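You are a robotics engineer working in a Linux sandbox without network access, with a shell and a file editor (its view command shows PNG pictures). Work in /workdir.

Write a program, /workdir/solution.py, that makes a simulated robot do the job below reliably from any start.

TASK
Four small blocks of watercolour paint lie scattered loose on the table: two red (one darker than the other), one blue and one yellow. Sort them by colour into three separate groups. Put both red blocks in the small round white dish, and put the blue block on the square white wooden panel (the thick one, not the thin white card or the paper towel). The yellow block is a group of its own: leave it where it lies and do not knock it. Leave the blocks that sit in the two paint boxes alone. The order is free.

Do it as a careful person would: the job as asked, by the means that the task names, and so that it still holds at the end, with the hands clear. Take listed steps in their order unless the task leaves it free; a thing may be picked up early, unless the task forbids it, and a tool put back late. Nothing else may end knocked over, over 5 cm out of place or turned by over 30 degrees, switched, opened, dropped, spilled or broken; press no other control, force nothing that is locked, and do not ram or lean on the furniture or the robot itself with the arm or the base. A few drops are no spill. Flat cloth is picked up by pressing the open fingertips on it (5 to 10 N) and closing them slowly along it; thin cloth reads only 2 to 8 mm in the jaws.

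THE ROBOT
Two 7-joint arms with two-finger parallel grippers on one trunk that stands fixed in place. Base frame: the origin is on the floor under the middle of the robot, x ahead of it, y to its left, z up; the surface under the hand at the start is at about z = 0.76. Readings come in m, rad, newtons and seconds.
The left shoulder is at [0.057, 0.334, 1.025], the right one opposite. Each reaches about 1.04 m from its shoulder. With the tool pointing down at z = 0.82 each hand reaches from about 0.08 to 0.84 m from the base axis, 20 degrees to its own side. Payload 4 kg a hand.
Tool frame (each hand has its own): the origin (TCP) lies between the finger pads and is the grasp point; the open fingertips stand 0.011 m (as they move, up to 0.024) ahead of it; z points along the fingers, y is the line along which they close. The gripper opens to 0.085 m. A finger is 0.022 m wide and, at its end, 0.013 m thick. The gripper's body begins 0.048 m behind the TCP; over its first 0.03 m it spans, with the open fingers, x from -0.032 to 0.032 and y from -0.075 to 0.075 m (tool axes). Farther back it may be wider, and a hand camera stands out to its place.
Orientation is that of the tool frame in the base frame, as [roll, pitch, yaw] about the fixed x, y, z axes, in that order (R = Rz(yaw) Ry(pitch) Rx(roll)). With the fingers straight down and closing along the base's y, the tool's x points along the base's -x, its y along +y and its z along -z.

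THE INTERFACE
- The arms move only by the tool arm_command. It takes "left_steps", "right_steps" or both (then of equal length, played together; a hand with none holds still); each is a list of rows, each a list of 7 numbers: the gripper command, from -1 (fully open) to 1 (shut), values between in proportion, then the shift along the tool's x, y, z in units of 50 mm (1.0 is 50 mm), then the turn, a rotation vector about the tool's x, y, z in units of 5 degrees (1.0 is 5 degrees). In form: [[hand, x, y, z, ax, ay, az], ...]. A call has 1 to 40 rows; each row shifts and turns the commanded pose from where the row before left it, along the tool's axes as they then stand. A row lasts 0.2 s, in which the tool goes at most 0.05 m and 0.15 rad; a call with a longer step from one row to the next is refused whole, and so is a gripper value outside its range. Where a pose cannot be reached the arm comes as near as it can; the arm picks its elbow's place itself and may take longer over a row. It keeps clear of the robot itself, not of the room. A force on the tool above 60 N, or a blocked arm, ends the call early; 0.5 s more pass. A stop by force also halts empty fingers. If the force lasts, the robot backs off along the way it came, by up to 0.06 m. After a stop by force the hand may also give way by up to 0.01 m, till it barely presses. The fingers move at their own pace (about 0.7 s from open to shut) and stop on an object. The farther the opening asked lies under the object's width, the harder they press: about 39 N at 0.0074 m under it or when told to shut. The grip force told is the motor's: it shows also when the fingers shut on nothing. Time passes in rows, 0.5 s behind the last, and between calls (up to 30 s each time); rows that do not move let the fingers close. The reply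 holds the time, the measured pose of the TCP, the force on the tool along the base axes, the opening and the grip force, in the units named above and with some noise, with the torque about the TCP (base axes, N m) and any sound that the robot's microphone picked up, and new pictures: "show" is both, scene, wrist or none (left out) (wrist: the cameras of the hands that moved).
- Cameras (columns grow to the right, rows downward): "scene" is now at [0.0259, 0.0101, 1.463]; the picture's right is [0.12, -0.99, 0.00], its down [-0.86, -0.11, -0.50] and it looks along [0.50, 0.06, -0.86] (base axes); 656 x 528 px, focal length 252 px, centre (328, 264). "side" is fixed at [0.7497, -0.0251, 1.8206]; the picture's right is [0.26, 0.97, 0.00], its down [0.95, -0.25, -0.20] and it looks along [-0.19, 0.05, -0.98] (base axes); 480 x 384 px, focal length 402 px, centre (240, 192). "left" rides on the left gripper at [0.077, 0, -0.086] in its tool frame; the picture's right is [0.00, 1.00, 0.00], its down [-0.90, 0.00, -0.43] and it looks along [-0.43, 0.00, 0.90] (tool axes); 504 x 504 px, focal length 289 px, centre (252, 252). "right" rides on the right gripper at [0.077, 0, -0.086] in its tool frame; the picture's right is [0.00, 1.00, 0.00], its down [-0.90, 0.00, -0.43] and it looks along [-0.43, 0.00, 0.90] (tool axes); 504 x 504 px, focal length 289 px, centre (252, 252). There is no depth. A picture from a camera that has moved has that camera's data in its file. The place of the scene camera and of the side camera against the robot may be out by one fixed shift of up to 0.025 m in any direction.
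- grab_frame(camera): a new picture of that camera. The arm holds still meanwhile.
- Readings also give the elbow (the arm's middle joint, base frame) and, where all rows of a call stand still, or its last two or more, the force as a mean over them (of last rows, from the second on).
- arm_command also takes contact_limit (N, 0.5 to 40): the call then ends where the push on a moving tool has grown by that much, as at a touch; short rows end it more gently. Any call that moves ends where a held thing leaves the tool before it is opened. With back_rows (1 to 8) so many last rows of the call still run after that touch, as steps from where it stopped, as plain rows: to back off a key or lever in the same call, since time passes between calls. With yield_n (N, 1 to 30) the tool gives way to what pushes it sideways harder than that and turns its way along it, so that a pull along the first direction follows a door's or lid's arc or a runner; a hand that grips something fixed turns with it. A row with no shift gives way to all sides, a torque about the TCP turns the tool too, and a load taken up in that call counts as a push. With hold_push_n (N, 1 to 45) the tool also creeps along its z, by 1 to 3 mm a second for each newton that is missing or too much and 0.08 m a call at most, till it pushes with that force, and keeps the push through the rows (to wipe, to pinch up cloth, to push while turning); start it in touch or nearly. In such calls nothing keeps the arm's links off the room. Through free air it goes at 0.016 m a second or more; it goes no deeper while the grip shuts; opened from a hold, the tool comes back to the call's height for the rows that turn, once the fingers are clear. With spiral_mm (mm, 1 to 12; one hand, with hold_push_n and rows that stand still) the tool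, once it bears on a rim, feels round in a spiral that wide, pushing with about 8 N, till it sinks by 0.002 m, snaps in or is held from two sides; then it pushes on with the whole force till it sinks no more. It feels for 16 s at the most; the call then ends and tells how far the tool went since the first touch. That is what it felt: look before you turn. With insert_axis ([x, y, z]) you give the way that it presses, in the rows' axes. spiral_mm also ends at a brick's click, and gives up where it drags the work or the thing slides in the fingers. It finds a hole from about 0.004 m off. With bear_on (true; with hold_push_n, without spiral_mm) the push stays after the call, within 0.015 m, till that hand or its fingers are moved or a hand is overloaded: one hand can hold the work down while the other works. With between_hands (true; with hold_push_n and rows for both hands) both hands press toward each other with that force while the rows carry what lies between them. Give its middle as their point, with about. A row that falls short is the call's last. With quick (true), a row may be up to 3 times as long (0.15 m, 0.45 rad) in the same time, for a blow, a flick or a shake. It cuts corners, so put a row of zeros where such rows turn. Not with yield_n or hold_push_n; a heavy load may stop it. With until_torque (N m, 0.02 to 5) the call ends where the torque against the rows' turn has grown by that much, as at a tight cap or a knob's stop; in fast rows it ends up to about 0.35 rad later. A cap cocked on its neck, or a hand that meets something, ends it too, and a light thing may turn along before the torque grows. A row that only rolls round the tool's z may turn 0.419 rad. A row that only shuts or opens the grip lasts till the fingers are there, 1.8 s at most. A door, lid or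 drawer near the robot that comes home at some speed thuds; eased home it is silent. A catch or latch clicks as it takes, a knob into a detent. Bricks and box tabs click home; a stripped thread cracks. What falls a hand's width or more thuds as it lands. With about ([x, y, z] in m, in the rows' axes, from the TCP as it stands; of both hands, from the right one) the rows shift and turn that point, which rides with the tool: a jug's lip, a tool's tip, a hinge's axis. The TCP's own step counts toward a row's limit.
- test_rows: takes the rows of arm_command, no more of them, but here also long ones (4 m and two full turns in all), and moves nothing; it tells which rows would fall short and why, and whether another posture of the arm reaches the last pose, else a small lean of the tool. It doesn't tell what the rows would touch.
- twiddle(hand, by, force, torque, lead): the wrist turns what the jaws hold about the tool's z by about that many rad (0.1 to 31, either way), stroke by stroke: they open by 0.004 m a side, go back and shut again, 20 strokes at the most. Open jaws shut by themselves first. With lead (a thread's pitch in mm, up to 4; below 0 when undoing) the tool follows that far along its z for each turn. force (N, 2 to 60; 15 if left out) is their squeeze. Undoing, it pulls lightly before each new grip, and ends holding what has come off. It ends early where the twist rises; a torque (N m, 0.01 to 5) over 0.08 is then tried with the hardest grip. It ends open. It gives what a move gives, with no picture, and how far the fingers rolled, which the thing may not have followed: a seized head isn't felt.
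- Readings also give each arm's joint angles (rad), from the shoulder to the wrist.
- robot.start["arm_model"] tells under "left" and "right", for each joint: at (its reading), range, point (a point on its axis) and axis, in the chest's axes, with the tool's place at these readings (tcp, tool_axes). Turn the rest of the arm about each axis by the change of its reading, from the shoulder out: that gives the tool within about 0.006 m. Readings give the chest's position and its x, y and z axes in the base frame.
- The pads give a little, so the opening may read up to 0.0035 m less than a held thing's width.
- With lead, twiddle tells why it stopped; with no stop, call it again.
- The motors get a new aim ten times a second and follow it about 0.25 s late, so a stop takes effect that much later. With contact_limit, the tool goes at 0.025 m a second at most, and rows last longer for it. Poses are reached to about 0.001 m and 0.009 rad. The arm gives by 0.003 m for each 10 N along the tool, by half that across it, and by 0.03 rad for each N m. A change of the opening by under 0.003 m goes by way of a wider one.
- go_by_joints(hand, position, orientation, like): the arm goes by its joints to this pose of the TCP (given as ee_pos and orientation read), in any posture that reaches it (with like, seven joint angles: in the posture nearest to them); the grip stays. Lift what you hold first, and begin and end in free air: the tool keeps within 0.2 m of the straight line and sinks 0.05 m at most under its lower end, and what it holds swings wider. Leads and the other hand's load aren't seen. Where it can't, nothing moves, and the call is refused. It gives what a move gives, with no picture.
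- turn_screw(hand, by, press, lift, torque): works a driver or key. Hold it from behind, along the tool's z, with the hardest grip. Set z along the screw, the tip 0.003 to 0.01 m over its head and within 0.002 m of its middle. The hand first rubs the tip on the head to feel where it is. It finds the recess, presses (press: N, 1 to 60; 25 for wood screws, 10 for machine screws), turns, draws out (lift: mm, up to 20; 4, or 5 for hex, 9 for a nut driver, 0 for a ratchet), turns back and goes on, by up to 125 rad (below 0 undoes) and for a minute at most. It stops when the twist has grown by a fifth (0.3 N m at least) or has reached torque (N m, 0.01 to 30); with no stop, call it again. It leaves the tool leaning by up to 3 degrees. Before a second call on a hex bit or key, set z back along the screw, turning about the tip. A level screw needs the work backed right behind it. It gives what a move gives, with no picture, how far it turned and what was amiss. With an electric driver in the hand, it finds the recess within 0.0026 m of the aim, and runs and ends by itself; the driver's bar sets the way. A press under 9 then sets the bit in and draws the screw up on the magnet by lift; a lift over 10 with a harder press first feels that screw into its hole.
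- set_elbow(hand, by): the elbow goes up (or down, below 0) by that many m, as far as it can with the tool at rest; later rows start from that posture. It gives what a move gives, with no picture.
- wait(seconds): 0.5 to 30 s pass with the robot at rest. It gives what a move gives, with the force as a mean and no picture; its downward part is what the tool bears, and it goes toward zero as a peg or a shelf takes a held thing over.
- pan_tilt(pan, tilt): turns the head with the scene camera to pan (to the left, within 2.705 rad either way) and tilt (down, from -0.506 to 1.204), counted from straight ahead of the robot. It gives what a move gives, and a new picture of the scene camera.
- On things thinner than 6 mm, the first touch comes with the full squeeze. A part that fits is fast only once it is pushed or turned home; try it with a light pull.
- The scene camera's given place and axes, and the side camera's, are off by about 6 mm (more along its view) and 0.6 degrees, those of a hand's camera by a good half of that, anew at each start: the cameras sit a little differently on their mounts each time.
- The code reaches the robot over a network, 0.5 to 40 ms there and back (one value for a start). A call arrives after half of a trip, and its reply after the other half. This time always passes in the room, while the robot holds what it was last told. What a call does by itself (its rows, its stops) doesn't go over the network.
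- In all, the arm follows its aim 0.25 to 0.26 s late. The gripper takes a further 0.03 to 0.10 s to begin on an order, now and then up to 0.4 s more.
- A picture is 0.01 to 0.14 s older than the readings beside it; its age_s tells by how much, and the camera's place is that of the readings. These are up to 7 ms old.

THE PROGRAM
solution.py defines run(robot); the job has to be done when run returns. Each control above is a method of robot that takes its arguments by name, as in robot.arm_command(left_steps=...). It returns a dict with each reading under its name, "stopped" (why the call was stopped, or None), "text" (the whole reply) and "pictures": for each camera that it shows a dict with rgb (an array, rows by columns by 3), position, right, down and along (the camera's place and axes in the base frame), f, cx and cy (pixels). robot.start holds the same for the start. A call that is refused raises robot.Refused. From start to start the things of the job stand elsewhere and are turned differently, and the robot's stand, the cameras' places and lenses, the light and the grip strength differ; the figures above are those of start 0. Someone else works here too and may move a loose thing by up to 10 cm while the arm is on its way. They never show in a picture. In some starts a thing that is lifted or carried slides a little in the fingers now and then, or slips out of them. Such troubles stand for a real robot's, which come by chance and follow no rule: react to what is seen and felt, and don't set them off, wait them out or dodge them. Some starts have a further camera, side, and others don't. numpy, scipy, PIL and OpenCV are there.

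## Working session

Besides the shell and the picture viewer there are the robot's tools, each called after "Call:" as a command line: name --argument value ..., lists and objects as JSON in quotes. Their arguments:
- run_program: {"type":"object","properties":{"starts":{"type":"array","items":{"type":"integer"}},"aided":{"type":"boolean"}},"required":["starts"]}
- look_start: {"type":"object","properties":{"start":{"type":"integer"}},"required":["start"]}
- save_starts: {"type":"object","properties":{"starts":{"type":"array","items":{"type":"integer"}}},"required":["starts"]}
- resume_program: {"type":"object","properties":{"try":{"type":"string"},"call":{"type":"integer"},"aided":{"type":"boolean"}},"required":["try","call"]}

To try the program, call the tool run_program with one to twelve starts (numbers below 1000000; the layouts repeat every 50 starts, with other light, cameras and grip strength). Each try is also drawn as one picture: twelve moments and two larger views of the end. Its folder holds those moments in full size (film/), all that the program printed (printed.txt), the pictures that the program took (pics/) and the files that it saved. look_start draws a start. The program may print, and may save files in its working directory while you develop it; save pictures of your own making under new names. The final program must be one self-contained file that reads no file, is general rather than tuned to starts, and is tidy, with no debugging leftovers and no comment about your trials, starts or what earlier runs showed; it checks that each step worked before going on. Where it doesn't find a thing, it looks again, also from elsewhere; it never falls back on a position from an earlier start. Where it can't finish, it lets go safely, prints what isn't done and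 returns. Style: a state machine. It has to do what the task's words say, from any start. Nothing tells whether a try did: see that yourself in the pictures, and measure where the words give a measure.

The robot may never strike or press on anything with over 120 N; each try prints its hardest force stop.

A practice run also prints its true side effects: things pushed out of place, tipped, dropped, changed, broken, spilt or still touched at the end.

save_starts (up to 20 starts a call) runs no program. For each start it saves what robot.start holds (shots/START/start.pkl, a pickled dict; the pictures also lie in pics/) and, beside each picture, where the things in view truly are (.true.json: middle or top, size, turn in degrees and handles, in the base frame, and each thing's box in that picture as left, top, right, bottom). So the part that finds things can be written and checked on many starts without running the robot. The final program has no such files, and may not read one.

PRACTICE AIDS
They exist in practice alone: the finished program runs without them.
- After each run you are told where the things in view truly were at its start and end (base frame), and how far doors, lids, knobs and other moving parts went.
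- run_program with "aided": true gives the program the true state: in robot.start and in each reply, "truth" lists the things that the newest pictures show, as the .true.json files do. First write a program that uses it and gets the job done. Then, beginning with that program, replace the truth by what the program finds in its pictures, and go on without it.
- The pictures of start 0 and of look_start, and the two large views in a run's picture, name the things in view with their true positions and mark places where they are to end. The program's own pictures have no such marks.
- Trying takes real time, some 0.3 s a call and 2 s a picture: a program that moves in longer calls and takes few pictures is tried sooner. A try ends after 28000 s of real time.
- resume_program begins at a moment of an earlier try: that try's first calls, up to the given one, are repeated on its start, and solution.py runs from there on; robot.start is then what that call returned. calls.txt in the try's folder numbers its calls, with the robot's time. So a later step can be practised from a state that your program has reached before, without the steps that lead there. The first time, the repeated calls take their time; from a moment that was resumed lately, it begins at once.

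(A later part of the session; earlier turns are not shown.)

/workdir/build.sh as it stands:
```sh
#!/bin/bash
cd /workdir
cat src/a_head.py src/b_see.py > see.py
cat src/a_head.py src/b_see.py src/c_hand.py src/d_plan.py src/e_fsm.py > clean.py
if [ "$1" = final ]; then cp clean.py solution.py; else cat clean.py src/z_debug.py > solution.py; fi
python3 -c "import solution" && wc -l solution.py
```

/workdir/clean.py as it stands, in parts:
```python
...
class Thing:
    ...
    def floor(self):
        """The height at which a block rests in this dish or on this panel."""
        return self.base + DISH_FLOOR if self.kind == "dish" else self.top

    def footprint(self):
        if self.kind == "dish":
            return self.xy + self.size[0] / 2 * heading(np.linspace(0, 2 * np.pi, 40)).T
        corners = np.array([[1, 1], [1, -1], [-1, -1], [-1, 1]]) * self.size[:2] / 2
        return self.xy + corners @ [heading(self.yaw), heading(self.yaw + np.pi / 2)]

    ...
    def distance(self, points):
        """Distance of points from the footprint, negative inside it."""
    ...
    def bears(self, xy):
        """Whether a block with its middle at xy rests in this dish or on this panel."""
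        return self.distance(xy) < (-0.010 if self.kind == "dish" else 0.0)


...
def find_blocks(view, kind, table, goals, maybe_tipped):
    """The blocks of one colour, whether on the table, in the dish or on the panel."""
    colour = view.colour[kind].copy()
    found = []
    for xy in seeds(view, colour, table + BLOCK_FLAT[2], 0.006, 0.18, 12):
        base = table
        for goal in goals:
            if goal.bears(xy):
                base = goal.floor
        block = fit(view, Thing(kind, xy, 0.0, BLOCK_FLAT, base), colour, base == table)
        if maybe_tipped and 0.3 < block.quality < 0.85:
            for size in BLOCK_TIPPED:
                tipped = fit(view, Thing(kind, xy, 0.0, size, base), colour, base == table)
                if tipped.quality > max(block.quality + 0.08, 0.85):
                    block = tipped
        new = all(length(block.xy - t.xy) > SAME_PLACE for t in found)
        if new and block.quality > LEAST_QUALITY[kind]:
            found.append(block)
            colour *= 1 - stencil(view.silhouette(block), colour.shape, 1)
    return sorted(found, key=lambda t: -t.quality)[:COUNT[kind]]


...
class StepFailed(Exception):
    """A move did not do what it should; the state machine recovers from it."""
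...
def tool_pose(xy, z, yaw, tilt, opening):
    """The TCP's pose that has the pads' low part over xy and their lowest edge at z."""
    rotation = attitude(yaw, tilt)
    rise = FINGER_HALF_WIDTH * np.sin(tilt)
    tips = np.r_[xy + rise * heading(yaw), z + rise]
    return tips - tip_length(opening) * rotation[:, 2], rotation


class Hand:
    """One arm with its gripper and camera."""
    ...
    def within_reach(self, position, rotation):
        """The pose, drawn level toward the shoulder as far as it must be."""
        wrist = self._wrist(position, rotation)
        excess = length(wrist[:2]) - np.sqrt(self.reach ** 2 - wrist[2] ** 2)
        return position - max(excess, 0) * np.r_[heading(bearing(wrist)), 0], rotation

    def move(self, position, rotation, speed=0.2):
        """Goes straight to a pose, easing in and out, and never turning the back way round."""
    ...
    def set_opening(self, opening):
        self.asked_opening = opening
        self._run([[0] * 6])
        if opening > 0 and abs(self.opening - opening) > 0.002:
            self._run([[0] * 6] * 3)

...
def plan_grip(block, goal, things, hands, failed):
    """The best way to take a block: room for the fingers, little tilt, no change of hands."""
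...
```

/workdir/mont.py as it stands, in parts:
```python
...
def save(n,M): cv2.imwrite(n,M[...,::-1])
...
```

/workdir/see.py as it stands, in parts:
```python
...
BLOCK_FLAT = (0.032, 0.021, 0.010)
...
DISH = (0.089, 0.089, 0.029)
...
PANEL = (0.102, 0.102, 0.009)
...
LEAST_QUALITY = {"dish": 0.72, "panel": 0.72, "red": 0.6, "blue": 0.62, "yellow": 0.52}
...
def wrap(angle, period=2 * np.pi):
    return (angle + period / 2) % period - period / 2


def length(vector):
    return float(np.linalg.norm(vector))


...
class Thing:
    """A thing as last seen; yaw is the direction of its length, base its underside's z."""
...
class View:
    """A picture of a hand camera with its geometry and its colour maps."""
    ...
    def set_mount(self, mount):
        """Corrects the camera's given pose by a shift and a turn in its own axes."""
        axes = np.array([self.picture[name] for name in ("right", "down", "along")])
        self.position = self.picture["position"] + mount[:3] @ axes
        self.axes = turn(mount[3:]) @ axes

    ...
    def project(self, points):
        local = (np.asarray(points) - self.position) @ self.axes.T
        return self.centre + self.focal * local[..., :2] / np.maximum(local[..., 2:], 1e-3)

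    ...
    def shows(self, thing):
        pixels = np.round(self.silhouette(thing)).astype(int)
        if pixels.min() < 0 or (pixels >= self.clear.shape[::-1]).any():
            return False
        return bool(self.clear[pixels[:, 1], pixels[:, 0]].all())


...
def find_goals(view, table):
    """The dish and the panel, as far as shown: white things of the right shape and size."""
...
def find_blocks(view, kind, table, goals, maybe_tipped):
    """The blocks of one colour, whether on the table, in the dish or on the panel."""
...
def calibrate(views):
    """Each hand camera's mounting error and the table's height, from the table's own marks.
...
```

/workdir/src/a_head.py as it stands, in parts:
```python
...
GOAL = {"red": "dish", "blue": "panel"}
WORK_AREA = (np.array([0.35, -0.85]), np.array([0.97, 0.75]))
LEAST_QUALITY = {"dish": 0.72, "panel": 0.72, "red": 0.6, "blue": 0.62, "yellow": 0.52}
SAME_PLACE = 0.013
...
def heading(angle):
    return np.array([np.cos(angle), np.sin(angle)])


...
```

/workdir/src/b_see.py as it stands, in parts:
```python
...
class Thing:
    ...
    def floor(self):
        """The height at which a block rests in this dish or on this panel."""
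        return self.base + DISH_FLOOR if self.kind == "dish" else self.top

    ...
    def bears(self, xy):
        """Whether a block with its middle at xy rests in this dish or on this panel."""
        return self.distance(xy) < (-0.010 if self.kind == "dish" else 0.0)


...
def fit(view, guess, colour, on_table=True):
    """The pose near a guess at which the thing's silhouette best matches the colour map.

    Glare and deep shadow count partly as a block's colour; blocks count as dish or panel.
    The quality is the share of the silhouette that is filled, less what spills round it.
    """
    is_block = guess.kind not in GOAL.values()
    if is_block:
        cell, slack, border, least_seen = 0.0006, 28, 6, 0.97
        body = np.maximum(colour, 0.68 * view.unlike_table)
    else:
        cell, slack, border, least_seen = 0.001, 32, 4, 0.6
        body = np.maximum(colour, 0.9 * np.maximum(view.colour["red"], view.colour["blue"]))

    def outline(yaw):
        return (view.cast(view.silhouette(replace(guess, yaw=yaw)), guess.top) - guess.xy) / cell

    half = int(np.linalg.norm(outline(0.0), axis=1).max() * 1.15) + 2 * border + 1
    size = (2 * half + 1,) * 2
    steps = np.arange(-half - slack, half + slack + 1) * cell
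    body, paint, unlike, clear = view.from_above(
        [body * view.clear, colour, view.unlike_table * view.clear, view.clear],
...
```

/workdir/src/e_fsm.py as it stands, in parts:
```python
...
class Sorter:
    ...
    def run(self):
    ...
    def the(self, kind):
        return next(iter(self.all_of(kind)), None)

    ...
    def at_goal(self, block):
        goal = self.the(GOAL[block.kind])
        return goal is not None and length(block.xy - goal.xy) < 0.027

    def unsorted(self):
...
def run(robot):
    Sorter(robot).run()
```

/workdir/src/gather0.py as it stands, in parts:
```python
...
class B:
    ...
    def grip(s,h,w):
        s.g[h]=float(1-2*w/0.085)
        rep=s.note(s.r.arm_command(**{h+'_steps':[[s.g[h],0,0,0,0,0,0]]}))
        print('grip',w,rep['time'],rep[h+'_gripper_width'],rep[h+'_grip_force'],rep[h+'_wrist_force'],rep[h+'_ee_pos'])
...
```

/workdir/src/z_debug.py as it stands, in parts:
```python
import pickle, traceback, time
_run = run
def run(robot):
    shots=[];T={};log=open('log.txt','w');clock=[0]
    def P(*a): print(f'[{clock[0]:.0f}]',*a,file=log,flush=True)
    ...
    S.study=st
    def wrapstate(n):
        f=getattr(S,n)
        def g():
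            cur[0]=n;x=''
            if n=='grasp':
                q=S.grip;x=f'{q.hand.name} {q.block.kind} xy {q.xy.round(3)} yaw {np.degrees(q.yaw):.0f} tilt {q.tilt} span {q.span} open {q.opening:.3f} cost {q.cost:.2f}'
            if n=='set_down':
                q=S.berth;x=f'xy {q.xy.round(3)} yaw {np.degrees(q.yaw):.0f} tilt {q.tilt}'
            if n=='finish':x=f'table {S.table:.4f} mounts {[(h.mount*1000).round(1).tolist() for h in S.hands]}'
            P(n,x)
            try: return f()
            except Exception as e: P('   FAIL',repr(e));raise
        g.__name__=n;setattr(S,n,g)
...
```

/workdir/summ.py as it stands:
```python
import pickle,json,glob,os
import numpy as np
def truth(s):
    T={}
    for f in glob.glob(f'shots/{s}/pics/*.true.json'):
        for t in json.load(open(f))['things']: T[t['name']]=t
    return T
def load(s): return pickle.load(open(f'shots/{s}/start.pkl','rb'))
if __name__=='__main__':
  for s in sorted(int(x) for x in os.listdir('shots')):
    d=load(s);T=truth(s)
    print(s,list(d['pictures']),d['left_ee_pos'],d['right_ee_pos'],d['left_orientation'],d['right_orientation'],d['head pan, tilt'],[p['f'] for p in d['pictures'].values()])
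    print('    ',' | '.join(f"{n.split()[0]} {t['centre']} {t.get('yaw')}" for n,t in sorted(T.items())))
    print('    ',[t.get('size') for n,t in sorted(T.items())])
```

```bash
cd /workdir && nproc && cat > t5.py <<'E'
import os;os.environ['OMP_NUM_THREADS']='1';os.environ['OPENBLAS_NUM_THREADS']='1'
from see import *
import see,pickle,time,sys,glob,multiprocessing as mp
cv2.setNumThreads(1)
np.set_printoptions(precision=1,suppress=True,linewidth=170)
N={'red':['scarlet','crimson'],'blue':['cobalt'],'yellow':['lemon'],'dish':['mixing'],'panel':['white']}
TH=dict(see.LEAST_QUALITY)
see.LEAST_QUALITY.update({k:v-0.12 for k,v in see.LEAST_QUALITY.items()})
def one(f):
    out=[];E={}
    S=pickle.load(open(f,'rb'))
    V=[View(s['pic'],s['hand'],s['width']) for s in S]
    m,z=calibrate(V[:8])
    for i,(s,v) in enumerate(zip(S,V)):
        v.set_mount(m[s['hand']])
        sup=find_goals(v,z)
        got=set()
        for t in sup+[b for k in('red','blue','yellow') for b in find_blocks(v,k,z,[x for x in sup if x.quality>TH[x.kind]],False)]:
            ns=[n for n in N[t.kind] if n in s['truth']]
            if not ns: out.append(f"{f[5:-10]} {i} {s['tag']} FALSE? {t.kind} {t.xy*100} q{t.quality:.2f}");continue
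            n=min(ns,key=lambda n:length(np.array(s['truth'][n]['centre'][:2])-t.xy));tr=s['truth'][n]
            e=length(t.xy-tr['centre'][:2])*1000;a=abs(wrap(np.degrees(t.yaw)-tr['yaw']-90,90 if t.kind=='panel' else 180)) if t.kind!='dish' else 0
            if e<15: got.add(n);E.setdefault((t.kind,s['tag']=='survey'),[]).append((e,a,t.quality*100))
            else: E.setdefault(('false '+t.kind,s['tag']=='survey'),[]).append((e,a,t.quality*100))
            if (e>15 and t.quality>TH[t.kind]-0.07) or (e<15 and (e>6 or a>20 or t.quality<TH[t.kind]+0.04)): out.append(f"{f[5:-10]} {i} {s['tag']} {'FALSE' if e>15 else ''} {t.kind} {t.xy*100} e{e:.1f} a{a:.0f} q{t.quality:.2f}")
        for k,ns in N.items():
            for n in ns:
                if n not in s['truth']: continue
                tr=s['truth'][n];th=Thing(k,np.array(tr['centre'][:2]),np.radians(tr['yaw']+90),{'dish':DISH,'panel':PANEL}.get(k,BLOCK_FLAT),z)
                if n not in got and v.shows(th) and tr['centre'][2]<0.785: out.append(f"{f[5:-10]} {i} {s['tag']} MISS {n}")
    return out,E
if __name__=='__main__':
    E={}
    with mp.Pool(os.cpu_count()) as p:
        for out,e in p.imap(one,sorted(glob.glob(sys.argv[1]))):
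            for l in out: print(l,flush=True)
            for k,v in e.items(): E.setdefault(k,[]).extend(v)
    for k,v in sorted(E.items()): v=np.array(v);print(k,len(v),v.mean(0),v.min(0),v.max(0))
E
time python3 t5.py 'runs/00[78]_*/shots.pkl' > t5.out; cat t5.out
```

```text
2
007_start1 2 survey MISS crimson
007_start1 19 inspect  red [72.  12.9] e8.5 a87 q0.85
007_start1 21 verify  red [71.9 13.1] e8.3 a87 q0.88
007_start12 15 aim  blue [58.7 -9.3] e9.1 a0 q0.68
007_start2 1 survey  yellow [54.2 38.4] e0.4 a7 q0.50
007_start2 16 aim FALSE red [82.6  9.7] e232.8 a30 q0.57
007_start3 5 survey MISS crimson
007_start3 8 aim  yellow [68.8 -4.4] e0.6 a23 q0.62
007_start3 9 aim MISS lemon
007_start3 22 inspect  red [64.5 11.3] e9.1 a74 q0.86
007_start3 22 inspect  red [63.6 10.2] e9.0 a88 q0.77
007_start3 22 inspect MISS crimson
007_start3 23 verify  red [64.5 11.3] e9.1 a78 q0.86
007_start3 23 verify  red [63.6 10.2] e9.0 a86 q0.77
007_start3 23 verify MISS crimson
007_start4 19 inspect  red [69.4 14.3] e10.6 a13 q0.77
007_start4 20 verify  red [67.7 13.9] e8.1 a19 q0.92
007_start4 20 verify  red [69.4 14.3] e10.7 a13 q0.77
007_start4 20 verify MISS crimson
007_start5 16 aim FALSE red [87.7 -0.6] e463.0 a22 q0.57
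007_start6 0 survey FALSE red [84.5 12.3] e261.3 a36 q0.59
007_start6 21 inspect  dish [62.  25.3] e1.4 a0 q0.74
007_start6 23 verify  dish [62.1 25.3] e1.0 a0 q0.74
007_start6 23 verify  red [61.8 25.3] e7.4 a38 q0.92
007_start7 6 survey  red [73.1 -3.9] e4.4 a21 q0.76
007_start8 0 survey FALSE red [82.8 10.1] e144.1 a20 q0.63
007_start9 0 survey FALSE red [89.6 12.3] e230.4 a90 q0.57
007_start9 18 aim  red [59.9 42.5] e7.4 a2 q0.51
007_start9 18 aim MISS crimson
008_start17 6 survey FALSE dish [77.  -5.6] e420.6 a0 q0.67
008_start17 15 aim  yellow [66.7 13.4] e3.8 a11 q0.51
008_start18 24 search  red [69.7 34.4] e3.1 a22 q0.93
008_start19 15 aim FALSE dish [ 59.2 -38.9] e453.5 a0 q0.68
008_start19 19 aim  dish [63.4  6.5] e3.2 a0 q0.69
008_start19 19 aim  red [61.2  5.1] e14.8 a66 q0.63
008_start19 19 aim  red [63.6  7.1] e2.4 a9 q0.60
008_start19 23 aim  red [64.3  7. ] e6.0 a19 q0.92
008_start19 24 aim  red [63.6  7.9] e6.0 a3 q0.59
008_start20 15 inspect  red [68.4 24.1] e8.1 a86 q0.84
008_start20 15 inspect  red [68.2 21.5] e10.2 a6 q0.75
008_start20 16 aim  dish [68.9 23.7] e1.0 a0 q0.70
008_start20 16 aim  red [68.3 22.8] e3.4 a8 q0.63
008_start20 16 aim  red [69.  25.1] e3.8 a2 q0.58
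008_start20 17 aim FALSE red [84.4 10.9] e197.1 a68 q0.54
008_start20 17 aim MISS scarlet
008_start20 17 aim MISS crimson
008_start20 20 search  red [67.8 22.6] e7.0 a38 q0.92
008_start20 21 verify  red [68.4 24.1] e8.1 a86 q0.84
008_start21 6 survey MISS scarlet
008_start21 12 aim  red [67.8 26.6] e3.3 a42 q0.92
008_start21 18 search  red [67.7 26.7] e3.0 a30 q0.93
008_start21 18 search  red [68.8 28.7] e1.8 a30 q0.82
008_start21 19 aim  dish [68.4 27.9] e2.2 a0 q0.76
008_start21 22 inspect FALSE red [87.7  4.5] e298.0 a50 q0.59
008_start21 24 verify FALSE red [87.7  4.4] e298.1 a50 q0.58
008_start24 18 search MISS scarlet
008_start25 2 survey MISS crimson
008_start25 10 search  blue [57.7 21.7] e7.4 a1 q0.72
008_start25 19 aim  yellow [52.8 28.1] e1.6 a12 q0.49
008_start25 24 search FALSE red [83.1  4.7] e359.6 a29 q0.57
008_start25 27 carry FALSE red [84.2 10.9] e314.0 a71 q0.53
008_start25 28 inspect FALSE red [82.9  4.5] e361.2 a29 q0.64
008_start25 30 verify FALSE red [82.9  4.5] e361.2 a29 q0.65
008_start26 3 survey  panel [ 77.6 -20.9] e6.3 a0 q0.84
008_start26 7 survey FALSE red [89.5 12.2] e116.1 a45 q0.54
008_start26 16 aim FALSE red [88.   4.8] e136.9 a65 q0.65
008_start26 18 inspect  red [78.6 31.1] e3.4 a23 q0.80
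008_start26 28 verify  red [78.6 31.1] e3.7 a23 q0.80
008_start27 13 aim FALSE dish [ 71.7 -22.2] e701.3 a0 q0.66
('blue', False) 165 [ 1.1  1.1 94.9] [ 0.   0.  68.1] [ 9.1  8.  98.3]
('blue', True) 83 [ 1.   2.  92.7] [ 0.   0.  80.3] [ 3.5  7.  97.1]
('dish', False) 157 [ 1.1  0.  87.7] [ 0.   0.  68.7] [ 4.2  0.  99.6]
('dish', True) 87 [ 1.4  0.  97.6] [ 0.   0.  86.8] [ 4.2  0.  99.9]
('false dish', False) 3 [643.6   0.   66.4] [453.5   0.   64.6] [776.1   0.   68.1]
('false dish', True) 2 [516.7   0.   66.1] [420.6   0.   64.7] [612.9   0.   67.5]
('false red', False) 20 [277.6  46.5  54.5] [105.7  22.   48.2] [463.  71.  65.]
('false red', True) 24 [215.4  47.   51.7] [116.1   4.   48.4] [367.9  90.   63.3]
('panel', False) 97 [ 1.1  0.5 91.2] [ 0.   0.  83.8] [ 4.1  1.  97.3]
('panel', True) 77 [ 2.5  0.5 90.1] [ 0.   0.  77.3] [ 6.3  2.  97. ]
('red', False) 353 [ 1.5  4.8 91.2] [ 0.   0.  51.4] [14.8 88.  97.5]
('red', True) 177 [ 0.9  1.9 88.2] [ 0.   0.  76.4] [ 4.4 21.  95.1]
('yellow', False) 90 [ 1.   2.1 79. ] [ 0.   0.  48.7] [ 3.8 23.  90.2]
('yellow', True) 90 [ 1.1  2.4 78.9] [ 0.   0.  49.9] [ 2.7 12.  90.7]
real	7m26.730s
user	14m28.104s
sys	0m7.029s
```

```bash
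cd /workdir && cat > t6.py <<'E'
from see import *
import pickle,sys
from PIL import Image
def tile(run,i,xy,kind,half=60):
    s=pickle.load(open(f'runs/{run}/shots.pkl','rb'))[i];v=View(s['pic'],s['hand'],s['width'])
    c=v.project(np.r_[xy,0.77]);M=np.float32([[120/half,0,120-c[0]*120/half],[0,120/half,120-c[1]*120/half]])
    w=lambda im:cv2.warpAffine(im,M,(240,240),flags=cv2.INTER_LINEAR)
    a=w(s['pic']['rgb']);m=np.dstack([v.colour['red'],v.colour['dish'],v.unlike_table*0.6]);b=w((m*255).astype(np.uint8))
    t=np.vstack([a,b]).copy();cv2.putText(t,f'{run[4:]} {i}',(2,12),0,0.45,(255,255,0),1);return t
if __name__=='__main__':
    T=[tile('008_start25',30,[.829,.045],'red',40),tile('008_start26',16,[.88,.048],'red',40),tile('007_start8',0,[.828,.101],'red',30),tile('008_start21',22,[.877,.045],'red',40),tile('008_start25',24,[.831,.047],'red',40)]
    U=[tile('007_start6',21,[.62,.253],'dish',75),tile('008_start19',19,[.634,.065],'dish',75),tile('008_start20',16,[.689,.237],'dish',75),tile('008_start20',15,[.689,.237],'dish',75),tile('007_start3',23,[.642,.102],'dish',75)]
    Image.fromarray(np.vstack([np.hstack(T),np.hstack(U)])).save('pics/t6.png')
E
python3 t6.py; grep -v "force on the tool changed" runs/008_start20/log.txt | cut -c1-170 | sed 's/ j \[.*//' | tail -32
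```

```text
[122]    view 13 l red 0.660 -0.175 68 q0.93
[122] grasp left red xy [ 0.66  -0.175] yaw -22 tilt 0.32 span 0.032 open 0.050 cost 0.60
[132]    feel True tip -0.1 w 50.0 at [ 0.657  -0.1739]
[135]    shut 31.6 tip 0.8
[136] carry 
[143]    view 14 l dish 0.689 0.237 0 q0.91 | red 0.690 0.246 172 q0.97 | blue 0.740 0.143 46 q0.95
[143] set_down xy [0.686 0.223] yaw -99 tilt 0.32
[154]    feel False tip 22.3 w 31.6 at [0.6864 0.2251]
[158] inspect 
[162]    view 15 l dish 0.688 0.237 0 q0.81 | red 0.684 0.241 78 q0.84 | red 0.682 0.215 166 q0.75 | blue 0.740 0.143 46 q0.94
[162] choose 
[162] aim 
[172]    view 16 r red 0.684 0.225 8 q0.93 | red 0.690 0.246 172 q0.89 | blue 0.741 0.143 44 q0.96
[177]    view 17 r red 0.690 0.237 6 q0.80 | blue 0.741 0.143 44 q0.96
[177] grasp right blue xy [0.741 0.143] yaw 44 tilt 0.4 span 0.021 open 0.039 cost 0.53
[188]    feel True tip 0.2 w 39.3 at [0.738  0.1397]
[191]    shut 21.2 tip 2.2
[192] carry 
[200]    view 18 r panel 0.600 -0.381 52 q0.95
[200] set_down xy [ 0.6   -0.381] yaw -5 tilt 0.4
[210]    feel True tip 12.7 w 21.2 at [ 0.594  -0.3801]
[215] inspect 
[217]    view 19 r panel 0.599 -0.381 50 q0.90 | blue 0.598 -0.381 176 q0.97
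[217] choose 
[217] search 
[225]    view 20 l dish 0.688 0.237 0 q0.78 | red 0.678 0.226 134 q0.92 | red 0.690 0.245 172 q0.89
[225] choose 
[225] verify 
[232]    view 21 l dish 0.688 0.237 0 q0.81 | red 0.683 0.224 170 q0.88 | red 0.684 0.241 78 q0.84
[240]    view 22 r panel 0.600 -0.381 50 q0.90 | blue 0.598 -0.380 174 q0.97
[240] choose 
[240] finish table 0.7603 mounts [[-1.6, 1.0, -1.7, -3.9, -1.4, -4.0], [1.9, -0.7, 12.2, 2.9, 1.1, -6.2]]
```

View /workdir/pics/t6.png

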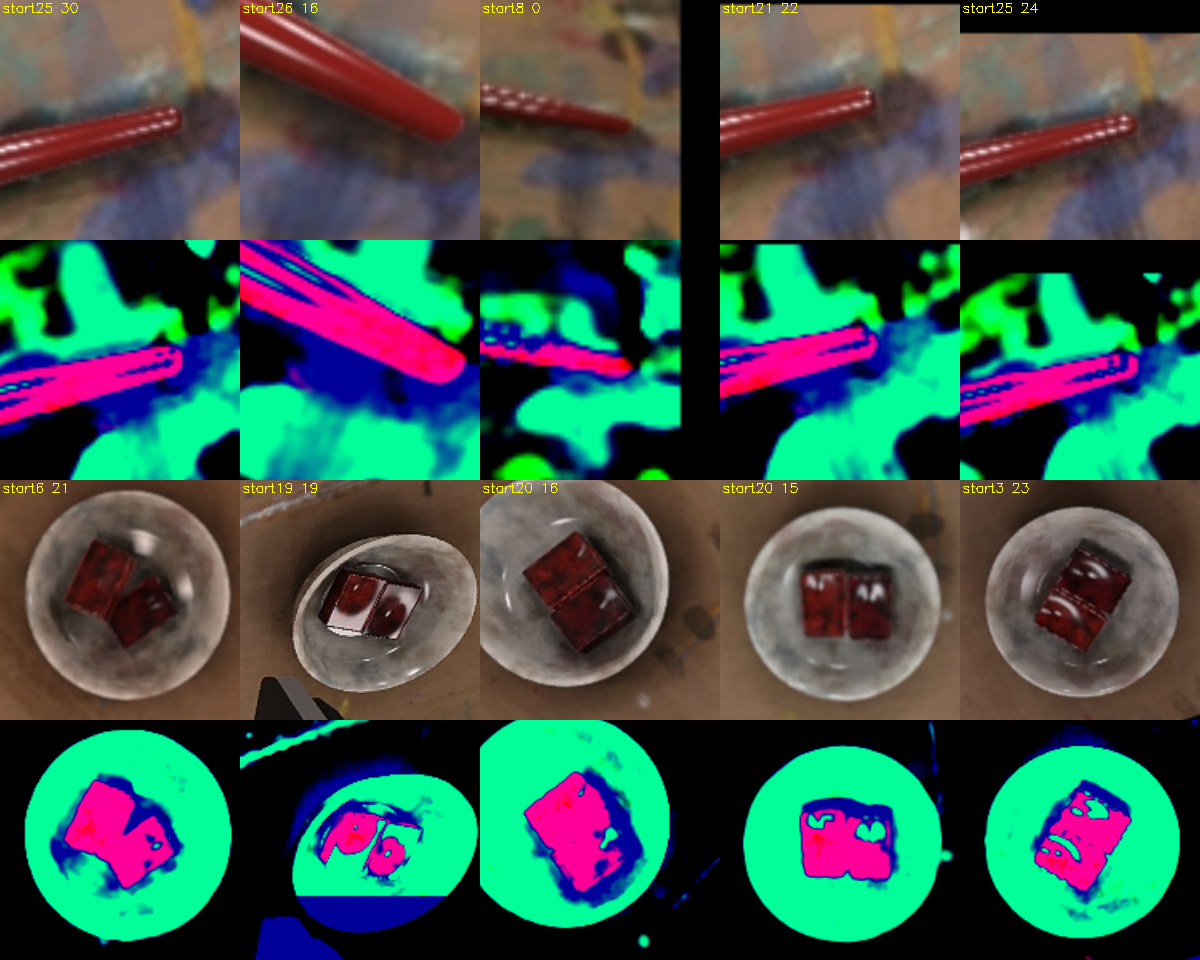

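```bash
cd /workdir && cat > ed.py <<'E'
def sub(p,a,b):
    p='src/'+p;s=open(p).read(); assert s.count(a)==1,(p,a,s.count(a)); open(p,'w').write(s.replace(a,b))
E
python3 - <<'E'
from ed import sub
sub('b_see.py','''        body = np.maximum(colour, 0.9 * np.maximum(view.colour["red"], view.colour["blue"]))
''','''        blocks = np.maximum(view.colour["red"], view.colour["blue"])
        grow = int(0.005 * view.focal / length(view.position - np.r_[guess.xy, guess.top]))
        near_blocks = cv2.dilate(blocks, np.ones((2 * grow + 1,) * 2, np.uint8))
        body = np.maximum(colour, 0.9 * near_blocks * view.unlike_table)
''')
sub('b_see.py',"blocks count as dish or panel.","blocks and their shadows count\n    as dish or panel.")
sub('a_head.py','"red": 0.6, "blue": 0.62, "yellow": 0.52','"red": 0.7, "blue": 0.62, "yellow": 0.45')
sub('e_fsm.py','''        return goal is not None and length(block.xy - goal.xy) < 0.027
''','''        return goal is not None and length(block.xy - goal.xy) < GOAL_RADIUS[goal.kind]
''')
sub('a_head.py','WORK_AREA =','GOAL_RADIUS = {"dish": 0.033, "panel": 0.027}\nWORK_AREA =')
E
./build.sh; cat t4.py; python3 - <<'E'
import json,glob,collections
R=collections.defaultdict(list)
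for f in glob.glob('/workdir/shots/*/pics/*.true.json'):
    d=json.load(open(f)); d=d if isinstance(d,list) else d.get('things',d)
    for t in d:
        c=t.get('centre') or t.get('top')
        if c and c[0]<1.15: R[t['name']].append(c)
import numpy as np
for k,v in R.items(): v=np.array(v);print(k,len(v),v.min(0).round(2),v.max(0).round(2))
E
```

```text
1146 solution.py
from clean import *
from summ import *
import time
class R: pass
for s in range(30):
    r=R();r.start=load(s);T={n.split()[0]:t for n,t in truth(s).items()}
    H=Hand(r,'left'),Hand(r,'right')
    th={n:Thing(k,np.array(T[n]['centre'][:2]),np.radians(T[n]['yaw']+90),{'dish':DISH,'panel':PANEL}.get(k,BLOCK_FLAT),0.76) for n,k in dict(scarlet='red',crimson='red',cobalt='blue',lemon='yellow',mixing='dish',white='panel').items()}
    o=[];t0=time.time()
    for n in('scarlet','crimson','cobalt'):
        goal=th['white' if n=='cobalt' else 'mixing']
        g=plan_grip(th[n],goal,list(th.values()),H,[])
        o.append(f'{g.hand.name[0]} t{g.tilt:.2f} sp{g.span*1000:.0f} o{g.opening*1000:.0f} c{g.cost:.2f}{" RELAY" if tilt_for_goal(g.hand,goal) is None else ""}' if g else 'NONE')
    print(s,' | '.join(o),f'{time.time()-t0:.1f}s')
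crimson paint pan 120 [ 0.57 -0.17  0.76] [0.83 0.5  0.76]
mixing dish 120 [0.59 0.06 0.78] [0.84 0.48 0.78]
scarlet paint pan 120 [ 0.56 -0.45  0.76] [0.84 0.27 0.76]
cobalt blue paint pan 120 [ 0.57 -0.3   0.76] [0.83 0.32 0.76]
white painting panel 120 [ 0.55 -0.61  0.76] [0.83 0.04 0.76]
lemon yellow paint pan 120 [ 0.53 -0.36  0.76] [0.83 0.38 0.76]
wide wash brush 16 [0.85 0.08 0.76] [0.9  0.13 0.76]
pencil 16 [0.85 0.28 0.76] [0.9  0.38 0.76]
eraser 8 [0.9  0.45 0.77] [0.9  0.5  0.77]
dryer heat switch 4 [ 0.9  -0.34  0.8 ] [ 0.9  -0.34  0.8 ]
dryer speed switch 4 [ 0.92 -0.35  0.8 ] [ 0.92 -0.35  0.8 ]
cool shot button 4 [ 0.96 -0.34  0.79] [ 0.96 -0.34  0.79]
dryer filter lid 4 [ 0.98 -0.44  0.81] [ 0.98 -0.44  0.81]
```

```bash
cd /workdir && python3 - <<'E'
from ed import sub
sub('b_see.py','''        if new and block.quality > LEAST_QUALITY[kind]:''','''        if new and block.quality > LEAST_QUALITY[kind] - 0.1 * (base > table):''')
E
./build.sh; cat > t7.py <<'E'
from clean import *
from summ import *
class R: pass
rng=np.random.default_rng(0)
r=R();r.start=load(3);H=Hand(r,'left'),Hand(r,'right')
dish=Thing('dish',np.array([.7,.3]),0,DISH,.76);panel=Thing('panel',np.array([.68,-.15]),.4,PANEL,.76);yel=Thing('yellow',np.array([.66,.08]),1.,BLOCK_FLAT,.76)
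for obs,kind,lo in((dish,'red',-0.010),(panel,'blue',-0.016),(yel,'red',0)):
    res={}
    n=0
    while n<240:
        b=Thing(kind,obs.xy+rng.uniform(-.1,.1,2),rng.uniform(0,np.pi),BLOCK_FLAT,.76)
        f=b.footprint();e=np.vstack([f+s*(np.roll(f,1,0)-f) for s in np.linspace(0,1,8)])
        d=obs.distance(e).min()
        if not lo<d<0.016 or obs.kind!='yellow' and obs.bears(b.xy):continue
        n+=1
        g=plan_grip(b,dish if kind=='red' else panel,[dish,panel,yel,b],H,[])
        res.setdefault(int(np.floor(d*250))*4,[]).append(g is not None)
    print(obs.kind,{k:f'{sum(v)}/{len(v)}' for k,v in sorted(res.items())})
E
time python3 t7.py
```

```text
1146 solution.py
dish {-12: '15/16', -8: '31/32', -4: '25/25', 0: '47/47', 4: '29/29', 8: '45/45', 12: '46/46'}
panel {-16: '8/21', -12: '16/25', -8: '21/27', -4: '34/37', 0: '37/38', 4: '22/22', 8: '32/32', 12: '38/38'}
yellow {0: '42/42', 4: '63/63', 8: '60/60', 12: '75/75'}
real	0m39.395s
user	0m39.489s
sys	0m0.068s
```

```bash
cd /workdir && python3 - <<'E'
from ed import sub
sub('b_see.py','''(-0.010 if self.kind == "dish" else 0.0)''','''(-0.010 if self.kind == "dish" else 0.008)''')
sub('b_see.py','rests in this dish or on this panel."""\n        return self.distance','rests in this dish or on this panel."""\n        return self.distance')
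sub('z_debug.py',"    def wrapstate(n):","""    if FAULTS:
        rng=np.random.default_rng(int(robot.start['left_ee_pos'][0]*1e4));osd=S.set_down;done=[]
        def set_down():
            g=S.the(GOAL[S.grip.block.kind]);h=S.hand
            k=S.grip.block.kind
            if g.distance(S.berth.xy)<0 and done.count(k)<(2 if k=='red' else 1) and (not done or done[-1]!='skip'):
                done.append(k)
                a=rng.uniform(-1.7,1.7)+(np.pi if g.xy[0]>0.68 else 0)
                if k=='blue': a=g.yaw+np.round((a-g.yaw)/(np.pi/2))*np.pi/2
                xy=g.xy+heading(a)*(rng.uniform(0.040,0.052) if k=='red' else rng.uniform(0.049,0.062));z=rng.uniform(0.05,0.095)
                P('   INJECT drop',k,xy.round(3),round(z,3))
                h.move(*h.within_reach(*tool_pose(xy,S.table+z,S.berth.yaw,S.berth.tilt,h.opening)),speed=0.1)
                h.set_opening(h.opening+0.01);h.asked_opening=0
                raise StepFailed('injected drop')
            return osd()
        S.set_down=set_down
    def wrapstate(n):""")
sub('z_debug.py',"_run = run\n","_run = run\nFAULTS = True\n")
E
./build.sh
```

```text
1163 solution.py
```

Call:
run_program --starts '[50,51,52,53,54,55,56,57,58,59,78,79]' --aided true

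```text
start 50: the program ran to its end; ended at 557 s after 309 calls; force stops 0; side effects: pan cobalt blue tipped; pan crimson tipped; pan crimson on the floor; pan crimson was dropped, not set down; picture: runs/009_start50/film.png
truly, at the start (base frame, m): crimson paint pan middle [0.661, 0.284, 0.765], turned -149.0 degrees; mixing dish middle [0.671, 0.384, 0.775], turned -123.0 degrees; scarlet paint pan middle [0.561, 0.034, 0.765], turned -149.0 degrees; cobalt blue paint pan middle [0.613, 0.037, 0.765], turned 121.0 degrees; white painting panel middle [0.693, -0.336, 0.765], turned -70.0 degrees; lemon yellow paint pan middle [0.713, 0.151, 0.765], turned 86.0 degrees; pencil middle [0.85, 0.28, 0.764], turned -78.0 degrees; pen middle [0.9, 0.27, 0.765], turned -85.0 degrees; wide wash brush middle [0.85, 0.08, 0.765], turned 78.0 degrees; eraser middle [0.85, 0.45, 0.766], turned -60.0 degrees; marker pen middle [0.965, 0.27, 0.769], turned -98.0 degrees
truly, at the end (base frame, m): crimson paint pan middle [1.074, 1.106, 0.011], turned 48.0 degrees; mixing dish middle [0.672, 0.382, 0.775], turned -124.0 degrees; scarlet paint pan middle [0.674, 0.373, 0.772], turned -86.0 degrees; cobalt blue paint pan middle [0.694, -0.337, 0.774], turned -90.0 degrees; white painting panel middle [0.693, -0.336, 0.765], turned -70.0 degrees; lemon yellow paint pan middle [0.713, 0.151, 0.765], turned 86.0 degrees
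truly, parts that move: ink pad lid turns from 0 (shut) to 125 (open) degrees: -0 at the start, -0 to -0 on the way, -0 at the end; dryer filter lid turns from 0 (shut) to 110 (open) degrees: -0 at the start, -0 to -0 on the way, -0 at the end; dryer heat switch slides from 0 (shut) to 16 (open) mm: 16 at the start, 16 to 16 on the way, 16 at the end; dryer speed switch slides from 0 (shut) to 16 (open) mm: -0 at the start, -0 to -0 on the way, -0 at the end; cool shot button slides from 0 (shut) to 4 (open) mm: -0 at the start, -0 to -0 on the way, -0 at the end
carry: the right arm was stopped: stopped in row 9 (right hand): the held thing left the tool; the commanded pose is now the measured one
set_down: injected drop
set_down: injected drop
set_down: injected drop
Not done: not found: red

start 51: the program ran to its end; ended at 340 s after 195 calls; force stops 0; side effects: pan crimson tipped; picture: runs/009_start51/film.png
truly, at the start (base frame, m): crimson paint pan middle [0.605, 0.049, 0.765], turned -47.0 degrees; mixing dish middle [0.724, 0.132, 0.775], turned -34.0 degrees; scarlet paint pan middle [0.751, -0.131, 0.765], turned -42.0 degrees; cobalt blue paint pan middle [0.737, -0.038, 0.765], turned -42.0 degrees; white painting panel middle [0.672, -0.533, 0.765], turned 81.0 degrees; lemon yellow paint pan middle [0.695, -0.326, 0.765], turned -64.0 degrees
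truly, at the end (base frame, m): crimson paint pan middle [0.72, 0.12, 0.772], turned 76.0 degrees; mixing dish middle [0.724, 0.132, 0.775], turned -34.0 degrees; scarlet paint pan middle [0.723, 0.145, 0.772], turned -99.0 degrees; cobalt blue paint pan middle [0.675, -0.534, 0.774], turned -109.0 degrees; white painting panel middle [0.672, -0.533, 0.765], turned 81.0 degrees; lemon yellow paint pan middle [0.695, -0.326, 0.765], turned -64.0 degrees
truly, parts that move: ink pad lid turns from 0 (shut) to 125 (open) degrees: -0 at the start, -0 to -0 on the way, -0 at the end; dryer filter lid turns from 0 (shut) to 110 (open) degrees: -0 at the start, -0 to -0 on the way, -0 at the end
set_down: injected drop
set_down: injected drop
set_down: injected drop
Done: both red blocks are in the dish and the blue block is on the panel.

start 52: the program ran to its end; ended at 301 s after 162 calls; force stops 0; side effects: pan crimson tipped; picture: runs/009_start52/film.png
truly, at the start (base frame, m): crimson paint pan middle [0.63, 0.504, 0.765], turned -23.0 degrees; mixing dish middle [0.725, 0.319, 0.775], turned -149.0 degrees; scarlet paint pan middle [0.694, 0.218, 0.765], turned 10.0 degrees; cobalt blue paint pan middle [0.685, 0.129, 0.765], turned 131.0 degrees; white painting panel middle [0.643, -0.153, 0.765], turned -119.0 degrees; lemon yellow paint pan middle [0.542, 0.384, 0.765], turned 7.0 degrees; pencil middle [0.85, 0.38, 0.764], turned -78.0 degrees
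truly, at the end (base frame, m): crimson paint pan middle [0.725, 0.326, 0.772], turned 89.0 degrees; mixing dish middle [0.724, 0.316, 0.775], turned -148.0 degrees; scarlet paint pan middle [0.725, 0.302, 0.772], turned 94.0 degrees; cobalt blue paint pan middle [0.698, -0.186, 0.77], turned 109.0 degrees; white painting panel middle [0.643, -0.153, 0.765], turned -119.0 degrees; lemon yellow paint pan middle [0.542, 0.384, 0.765], turned 7.0 degrees
truly, parts that move: dryer filter lid turns from 0 (shut) to 110 (open) degrees: -0 at the start, -0 to -0 on the way, -0 at the end; ink pad lid turns from 0 (shut) to 125 (open) degrees: -0 at the start, -0 to -0 on the way, -0 at the end
set_down: injected drop
set_down: injected drop
set_down: injected drop
Not done: a blue block is not at the panel

start 53: the program ran to its end; ended at 369 s after 222 calls; force stops 0; side effects: pan scarlet tipped; pan scarlet was dropped, not set down; picture: runs/009_start53/film.png
truly, at the start (base frame, m): crimson paint pan middle [0.603, -0.077, 0.765], turned 155.0 degrees; mixing dish middle [0.641, 0.104, 0.775], turned 93.0 degrees; scarlet paint pan middle [0.609, -0.143, 0.765], turned 122.0 degrees; cobalt blue paint pan middle [0.711, -0.158, 0.765], turned 88.0 degrees; white painting panel middle [0.649, -0.527, 0.765], turned 176.0 degrees; lemon yellow paint pan middle [0.687, -0.044, 0.765], turned -1.0 degrees
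truly, at the end (base frame, m): crimson paint pan middle [0.634, 0.114, 0.772], turned -55.0 degrees; mixing dish middle [0.641, 0.104, 0.775], turned 93.0 degrees; scarlet paint pan middle [0.644, 0.093, 0.772], turned 128.0 degrees; cobalt blue paint pan middle [0.648, -0.529, 0.774], turned 72.0 degrees; white painting panel middle [0.649, -0.527, 0.765], turned 176.0 degrees; lemon yellow paint pan middle [0.687, -0.044, 0.765], turned -1.0 degrees
truly, parts that move: dryer filter lid turns from 0 (shut) to 110 (open) degrees: -0 at the start, -0 to -0 on the way, -0 at the end
carry: the right arm was stopped: stopped in row 12 (right hand): the held thing left the tool; the commanded pose is now the measured one
carry: the right arm was stopped: stopped in row 13 (right hand): the held thing left the tool; the commanded pose is now the measured one
set_down: injected drop
grasp: the red block was not lifted
set_down: injected drop
set_down: injected drop
set_down: the blue block is gone from the fingers
Done: both red blocks are in the dish and the blue block is on the panel.

start 54: the program ran to its end; ended at 343 s after 211 calls; force stops 0; side effects: pan cobalt blue tipped; picture: runs/009_start54/film.png
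truly, at the start (base frame, m): crimson paint pan middle [0.784, 0.092, 0.765], turned 16.0 degrees; mixing dish middle [0.691, 0.143, 0.775], turned 26.0 degrees; scarlet paint pan middle [0.787, -0.036, 0.765], turned -148.0 degrees; cobalt blue paint pan middle [0.785, -0.302, 0.765], turned -73.0 degrees; white painting panel middle [0.665, -0.503, 0.765], turned -7.0 degrees; lemon yellow paint pan middle [0.628, -0.224, 0.765], turned -53.0 degrees
truly, at the end (base frame, m): crimson paint pan middle [0.696, 0.155, 0.772], turned -109.0 degrees; mixing dish middle [0.693, 0.143, 0.775], turned 25.0 degrees; scarlet paint pan middle [0.69, 0.132, 0.772], turned 73.0 degrees; cobalt blue paint pan middle [0.666, -0.502, 0.774], turned 74.0 degrees; white painting panel middle [0.665, -0.503, 0.765], turned -8.0 degrees; lemon yellow paint pan middle [0.628, -0.224, 0.765], turned -53.0 degrees
truly, parts that move: dryer filter lid turns from 0 (shut) to 110 (open) degrees: -0 at the start, -0 to -0 on the way, -0 at the end
set_down: injected drop
grasp: the fingers did not shut on the blue block
set_down: injected drop
set_down: injected drop
Done: both red blocks are in the dish and the blue block is on the panel.

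start 55: the program ran to its end; ended at 356 s after 212 calls; force stops 0; side effects: pan scarlet tipped; picture: runs/009_start55/film.png
truly, at the start (base frame, m): crimson paint pan middle [0.774, 0.285, 0.765], turned 156.0 degrees; mixing dish middle [0.74, 0.45, 0.775], turned 54.0 degrees; scarlet paint pan middle [0.665, 0.118, 0.765], turned 29.0 degrees; cobalt blue paint pan middle [0.753, -0.018, 0.765], turned -96.0 degrees; white painting panel middle [0.72, -0.146, 0.765], turned 179.0 degrees; lemon yellow paint pan middle [0.579, 0.155, 0.765], turned 37.0 degrees
truly, at the end (base frame, m): crimson paint pan middle [0.745, 0.435, 0.772], turned 112.0 degrees; mixing dish middle [0.74, 0.447, 0.775], turned 55.0 degrees; scarlet paint pan middle [0.737, 0.458, 0.772], turned 106.0 degrees; cobalt blue paint pan middle [0.721, -0.145, 0.774], turned -74.0 degrees; white painting panel middle [0.72, -0.146, 0.765], turned 179.0 degrees; lemon yellow paint pan middle [0.579, 0.155, 0.765], turned 37.0 degrees
truly, parts that move: ink pad lid turns from 0 (shut) to 125 (open) degrees: -0 at the start, -0 to -0 on the way, -0 at the end
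set_down: injected drop
grasp: the fingers did not shut on the red block
set_down: injected drop
set_down: injected drop
Done: both red blocks are in the dish and the blue block is on the panel.

start 56: the program ran to its end; ended at 396 s after 228 calls; force stops 0; side effects: pan cobalt blue tipped; pan crimson tipped; picture: runs/009_start56/film.png
truly, at the start (base frame, m): crimson paint pan middle [0.594, 0.052, 0.765], turned -34.0 degrees; mixing dish middle [0.624, 0.251, 0.775], turned -84.0 degrees; scarlet paint pan middle [0.698, -0.121, 0.765], turned -121.0 degrees; cobalt blue paint pan middle [0.683, 0.015, 0.765], turned -152.0 degrees; white painting panel middle [0.635, -0.537, 0.765], turned -97.0 degrees; lemon yellow paint pan middle [0.566, -0.214, 0.765], turned -163.0 degrees; wide wash brush middle [0.85, 0.13, 0.765], turned 78.0 degrees
truly, at the end (base frame, m): crimson paint pan middle [0.627, 0.265, 0.783], turned 67.0 degrees; mixing dish middle [0.626, 0.253, 0.775], turned -82.0 degrees; scarlet paint pan middle [0.623, 0.243, 0.772], turned 83.0 degrees; cobalt blue paint pan middle [0.634, -0.538, 0.785], turned -109.0 degrees; white painting panel middle [0.635, -0.537, 0.765], turned -97.0 degrees; lemon yellow paint pan middle [0.566, -0.214, 0.765], turned -163.0 degrees
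truly, parts that move: dryer filter lid turns from 0 (shut) to 110 (open) degrees: -0 at the start, -0 to -0 on the way, -0 at the end; dryer heat switch slides from 0 (shut) to 16 (open) mm: 16 at the start, 16 to 16 on the way, 16 at the end; dryer speed switch slides from 0 (shut) to 16 (open) mm: -0 at the start, -0 to -0 on the way, -0 at the end
set_down: injected drop
set_down: injected drop
carry: the left arm was stopped: stopped in row 16 (left hand): the held thing left the tool; the commanded pose is now the measured one
set_down: injected drop
Done: both red blocks are in the dish and the blue block is on the panel.

start 57: the program ran to its end; ended at 351 s after 208 calls; force stops 0; side effects: none; picture: runs/009_start57/film.png
truly, at the start (base frame, m): crimson paint pan middle [0.759, 0.113, 0.765], turned -98.0 degrees; mixing dish middle [0.728, 0.458, 0.775], turned 18.0 degrees; scarlet paint pan middle [0.73, -0.035, 0.765], turned 95.0 degrees; cobalt blue paint pan middle [0.698, 0.315, 0.765], turned 94.0 degrees; white painting panel middle [0.622, -0.097, 0.765], turned 141.0 degrees; lemon yellow paint pan middle [0.753, -0.089, 0.765], turned -88.0 degrees
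truly, at the end (base frame, m): crimson paint pan middle [0.726, 0.464, 0.772], turned 107.0 degrees; mixing dish middle [0.728, 0.456, 0.775], turned 19.0 degrees; scarlet paint pan middle [0.731, 0.442, 0.772], turned 105.0 degrees; cobalt blue paint pan middle [0.632, -0.166, 0.774], turned -160.0 degrees; white painting panel middle [0.62, -0.182, 0.765], turned 139.0 degrees; lemon yellow paint pan middle [0.753, -0.089, 0.765], turned -88.0 degrees
truly, parts that move: dryer filter lid turns from 0 (shut) to 110 (open) degrees: -0 at the start, -0 to -0 on the way, -0 at the end; ink pad lid turns from 0 (shut) to 125 (open) degrees: -0 at the start, -0 to -0 on the way, -0 at the end
carry: the left arm was stopped: stopped in row 18 (left hand): the held thing left the tool; the commanded pose is now the measured one
set_down: injected drop
carry: the right arm was stopped: stopped in row 8 (right hand): the held thing left the tool; the commanded pose is now the measured one
set_down: injected drop
set_down: injected drop
Done: both red blocks are in the dish and the blue block is on the panel.

start 58: the program ran to its end; ended at 364 s after 213 calls; force stops 0; side effects: pan cobalt blue tipped; pan crimson tipped; picture: runs/009_start58/film.png
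truly, at the start (base frame, m): crimson paint pan middle [0.705, 0.175, 0.765], turned 96.0 degrees; mixing dish middle [0.603, 0.151, 0.775], turned 17.0 degrees; scarlet paint pan middle [0.654, -0.181, 0.765], turned 2.0 degrees; cobalt blue paint pan middle [0.644, -0.116, 0.765], turned -172.0 degrees; white painting panel middle [0.55, -0.279, 0.765], turned -90.0 degrees; lemon yellow paint pan middle [0.633, -0.03, 0.765], turned 178.0 degrees; wide wash brush middle [0.85, 0.18, 0.765], turned 78.0 degrees
truly, at the end (base frame, m): crimson paint pan middle [0.6, 0.13, 0.778], turned -107.0 degrees; mixing dish middle [0.603, 0.148, 0.775], turned 18.0 degrees; scarlet paint pan middle [0.604, 0.16, 0.772], turned -101.0 degrees; cobalt blue paint pan middle [0.552, -0.279, 0.774], turned 96.0 degrees; white painting panel middle [0.55, -0.279, 0.765], turned -90.0 degrees; lemon yellow paint pan middle [0.633, -0.03, 0.765], turned 178.0 degrees
truly, parts that move: dryer filter lid turns from 0 (shut) to 110 (open) degrees: -0 at the start, -0 to -0 on the way, -0 at the end; ink pad lid turns from 0 (shut) to 125 (open) degrees: -0 at the start, -0 to -0 on the way, -0 at the end
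grasp: the fingers did not shut on the blue block
set_down: injected drop
set_down: injected drop
set_down: injected drop
Done: both red blocks are in the dish and the blue block is on the panel.

start 59: the program ran to its end; ended at 321 s after 184 calls; force stops 0; side effects: pan scarlet tipped; pan cobalt blue was dropped, not set down; picture: runs/009_start59/film.png
truly, at the start (base frame, m): crimson paint pan middle [0.74, 0.293, 0.765], turned -84.0 degrees; mixing dish middle [0.6, 0.411, 0.775], turned -103.0 degrees; scarlet paint pan middle [0.604, 0.088, 0.765], turned -43.0 degrees; cobalt blue paint pan middle [0.639, 0.236, 0.765], turned -39.0 degrees; white painting panel middle [0.677, -0.116, 0.765], turned 132.0 degrees; lemon yellow paint pan middle [0.778, 0.248, 0.765], turned -84.0 degrees
truly, at the end (base frame, m): crimson paint pan middle [0.616, 0.414, 0.772], turned -169.0 degrees; mixing dish middle [0.603, 0.413, 0.775], turned -101.0 degrees; scarlet paint pan middle [0.594, 0.412, 0.772], turned -171.0 degrees; cobalt blue paint pan middle [0.689, -0.136, 0.774], turned -125.0 degrees; white painting panel middle [0.677, -0.116, 0.765], turned 132.0 degrees; lemon yellow paint pan middle [0.778, 0.248, 0.765], turned -84.0 degrees
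truly, parts that move: ink pad lid turns from 0 (shut) to 125 (open) degrees: -0 at the start, -0 to -0 on the way, -0 at the end
grasp: the fingers did not shut on the red block
set_down: injected drop
set_down: injected drop
set_down: injected drop
Done: both red blocks are in the dish and the blue block is on the panel.

start 78: the program ran to its end; ended at 291 s after 165 calls; force stops 0; side effects: pan cobalt blue tipped; pan scarlet tipped; picture: runs/009_start78/film.png
truly, at the start (base frame, m): crimson paint pan middle [0.729, 0.146, 0.765], turned 83.0 degrees; mixing dish middle [0.618, 0.101, 0.775], turned -79.0 degrees; scarlet paint pan middle [0.692, -0.173, 0.765], turned 82.0 degrees; cobalt blue paint pan middle [0.779, -0.168, 0.765], turned 21.0 degrees; white painting panel middle [0.63, -0.416, 0.765], turned -26.0 degrees; lemon yellow paint pan middle [0.76, -0.02, 0.765], turned 73.0 degrees; wide wash brush middle [0.9, 0.08, 0.765], turned 78.0 degrees
truly, at the end (base frame, m): crimson paint pan middle [0.61, 0.099, 0.772], turned -150.0 degrees; mixing dish middle [0.618, 0.101, 0.775], turned -79.0 degrees; scarlet paint pan middle [0.63, 0.102, 0.778], turned 151.0 degrees; cobalt blue paint pan middle [0.63, -0.415, 0.785], turned -8.0 degrees; white painting panel middle [0.63, -0.416, 0.765], turned -26.0 degrees; lemon yellow paint pan middle [0.76, -0.02, 0.765], turned 73.0 degrees
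truly, parts that move: ink pad lid turns from 0 (shut) to 125 (open) degrees: -0 at the start, -0 to -0 on the way, -0 at the end; dryer filter lid turns from 0 (shut) to 110 (open) degrees: -0 at the start, -0 to -0 on the way, -0 at the end
set_down: injected drop
set_down: injected drop
set_down: injected drop
Done: both red blocks are in the dish and the blue block is on the panel.

start 79: the program ran to its end; ended at 438 s after 255 calls; force stops 0; side effects: pan cobalt blue tipped; pan crimson tipped; picture: runs/009_start79/film.png
truly, at the start (base frame, m): crimson paint pan middle [0.629, 0.212, 0.765], turned 179.0 degrees; mixing dish middle [0.843, 0.145, 0.775], turned -60.0 degrees; scarlet paint pan middle [0.641, 0.27, 0.765], turned 73.0 degrees; cobalt blue paint pan middle [0.694, 0.057, 0.765], turned 72.0 degrees; white painting panel middle [0.796, -0.22, 0.765], turned 67.0 degrees; lemon yellow paint pan middle [0.722, -0.089, 0.765], turned 146.0 degrees
truly, at the end (base frame, m): crimson paint pan middle [0.845, 0.157, 0.774], turned 168.0 degrees; mixing dish middle [0.843, 0.145, 0.775], turned -60.0 degrees; scarlet paint pan middle [0.839, 0.131, 0.772], turned 78.0 degrees; cobalt blue paint pan middle [0.795, -0.22, 0.774], turned -81.0 degrees; white painting panel middle [0.796, -0.22, 0.765], turned 67.0 degrees; lemon yellow paint pan middle [0.722, -0.089, 0.765], turned 146.0 degrees
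truly, parts that move: dryer heat switch slides from 0 (shut) to 16 (open) mm: 16 at the start, 16 to 16 on the way, 16 at the end; ink pad lid turns from 0 (shut) to 125 (open) degrees: -0 at the start, -0 to -0 on the way, -0 at the end
carry: the blue block is gone from the fingers
grasp: the right arm was stopped: stopped in row 5 (right hand): the held thing left the tool; the commanded pose is now the measured one
set_down: injected drop
grasp: the fingers did not shut on the blue block
set_down: injected drop
set_down: injected drop
Done: both red blocks are in the dish and the blue block is on the panel.
```

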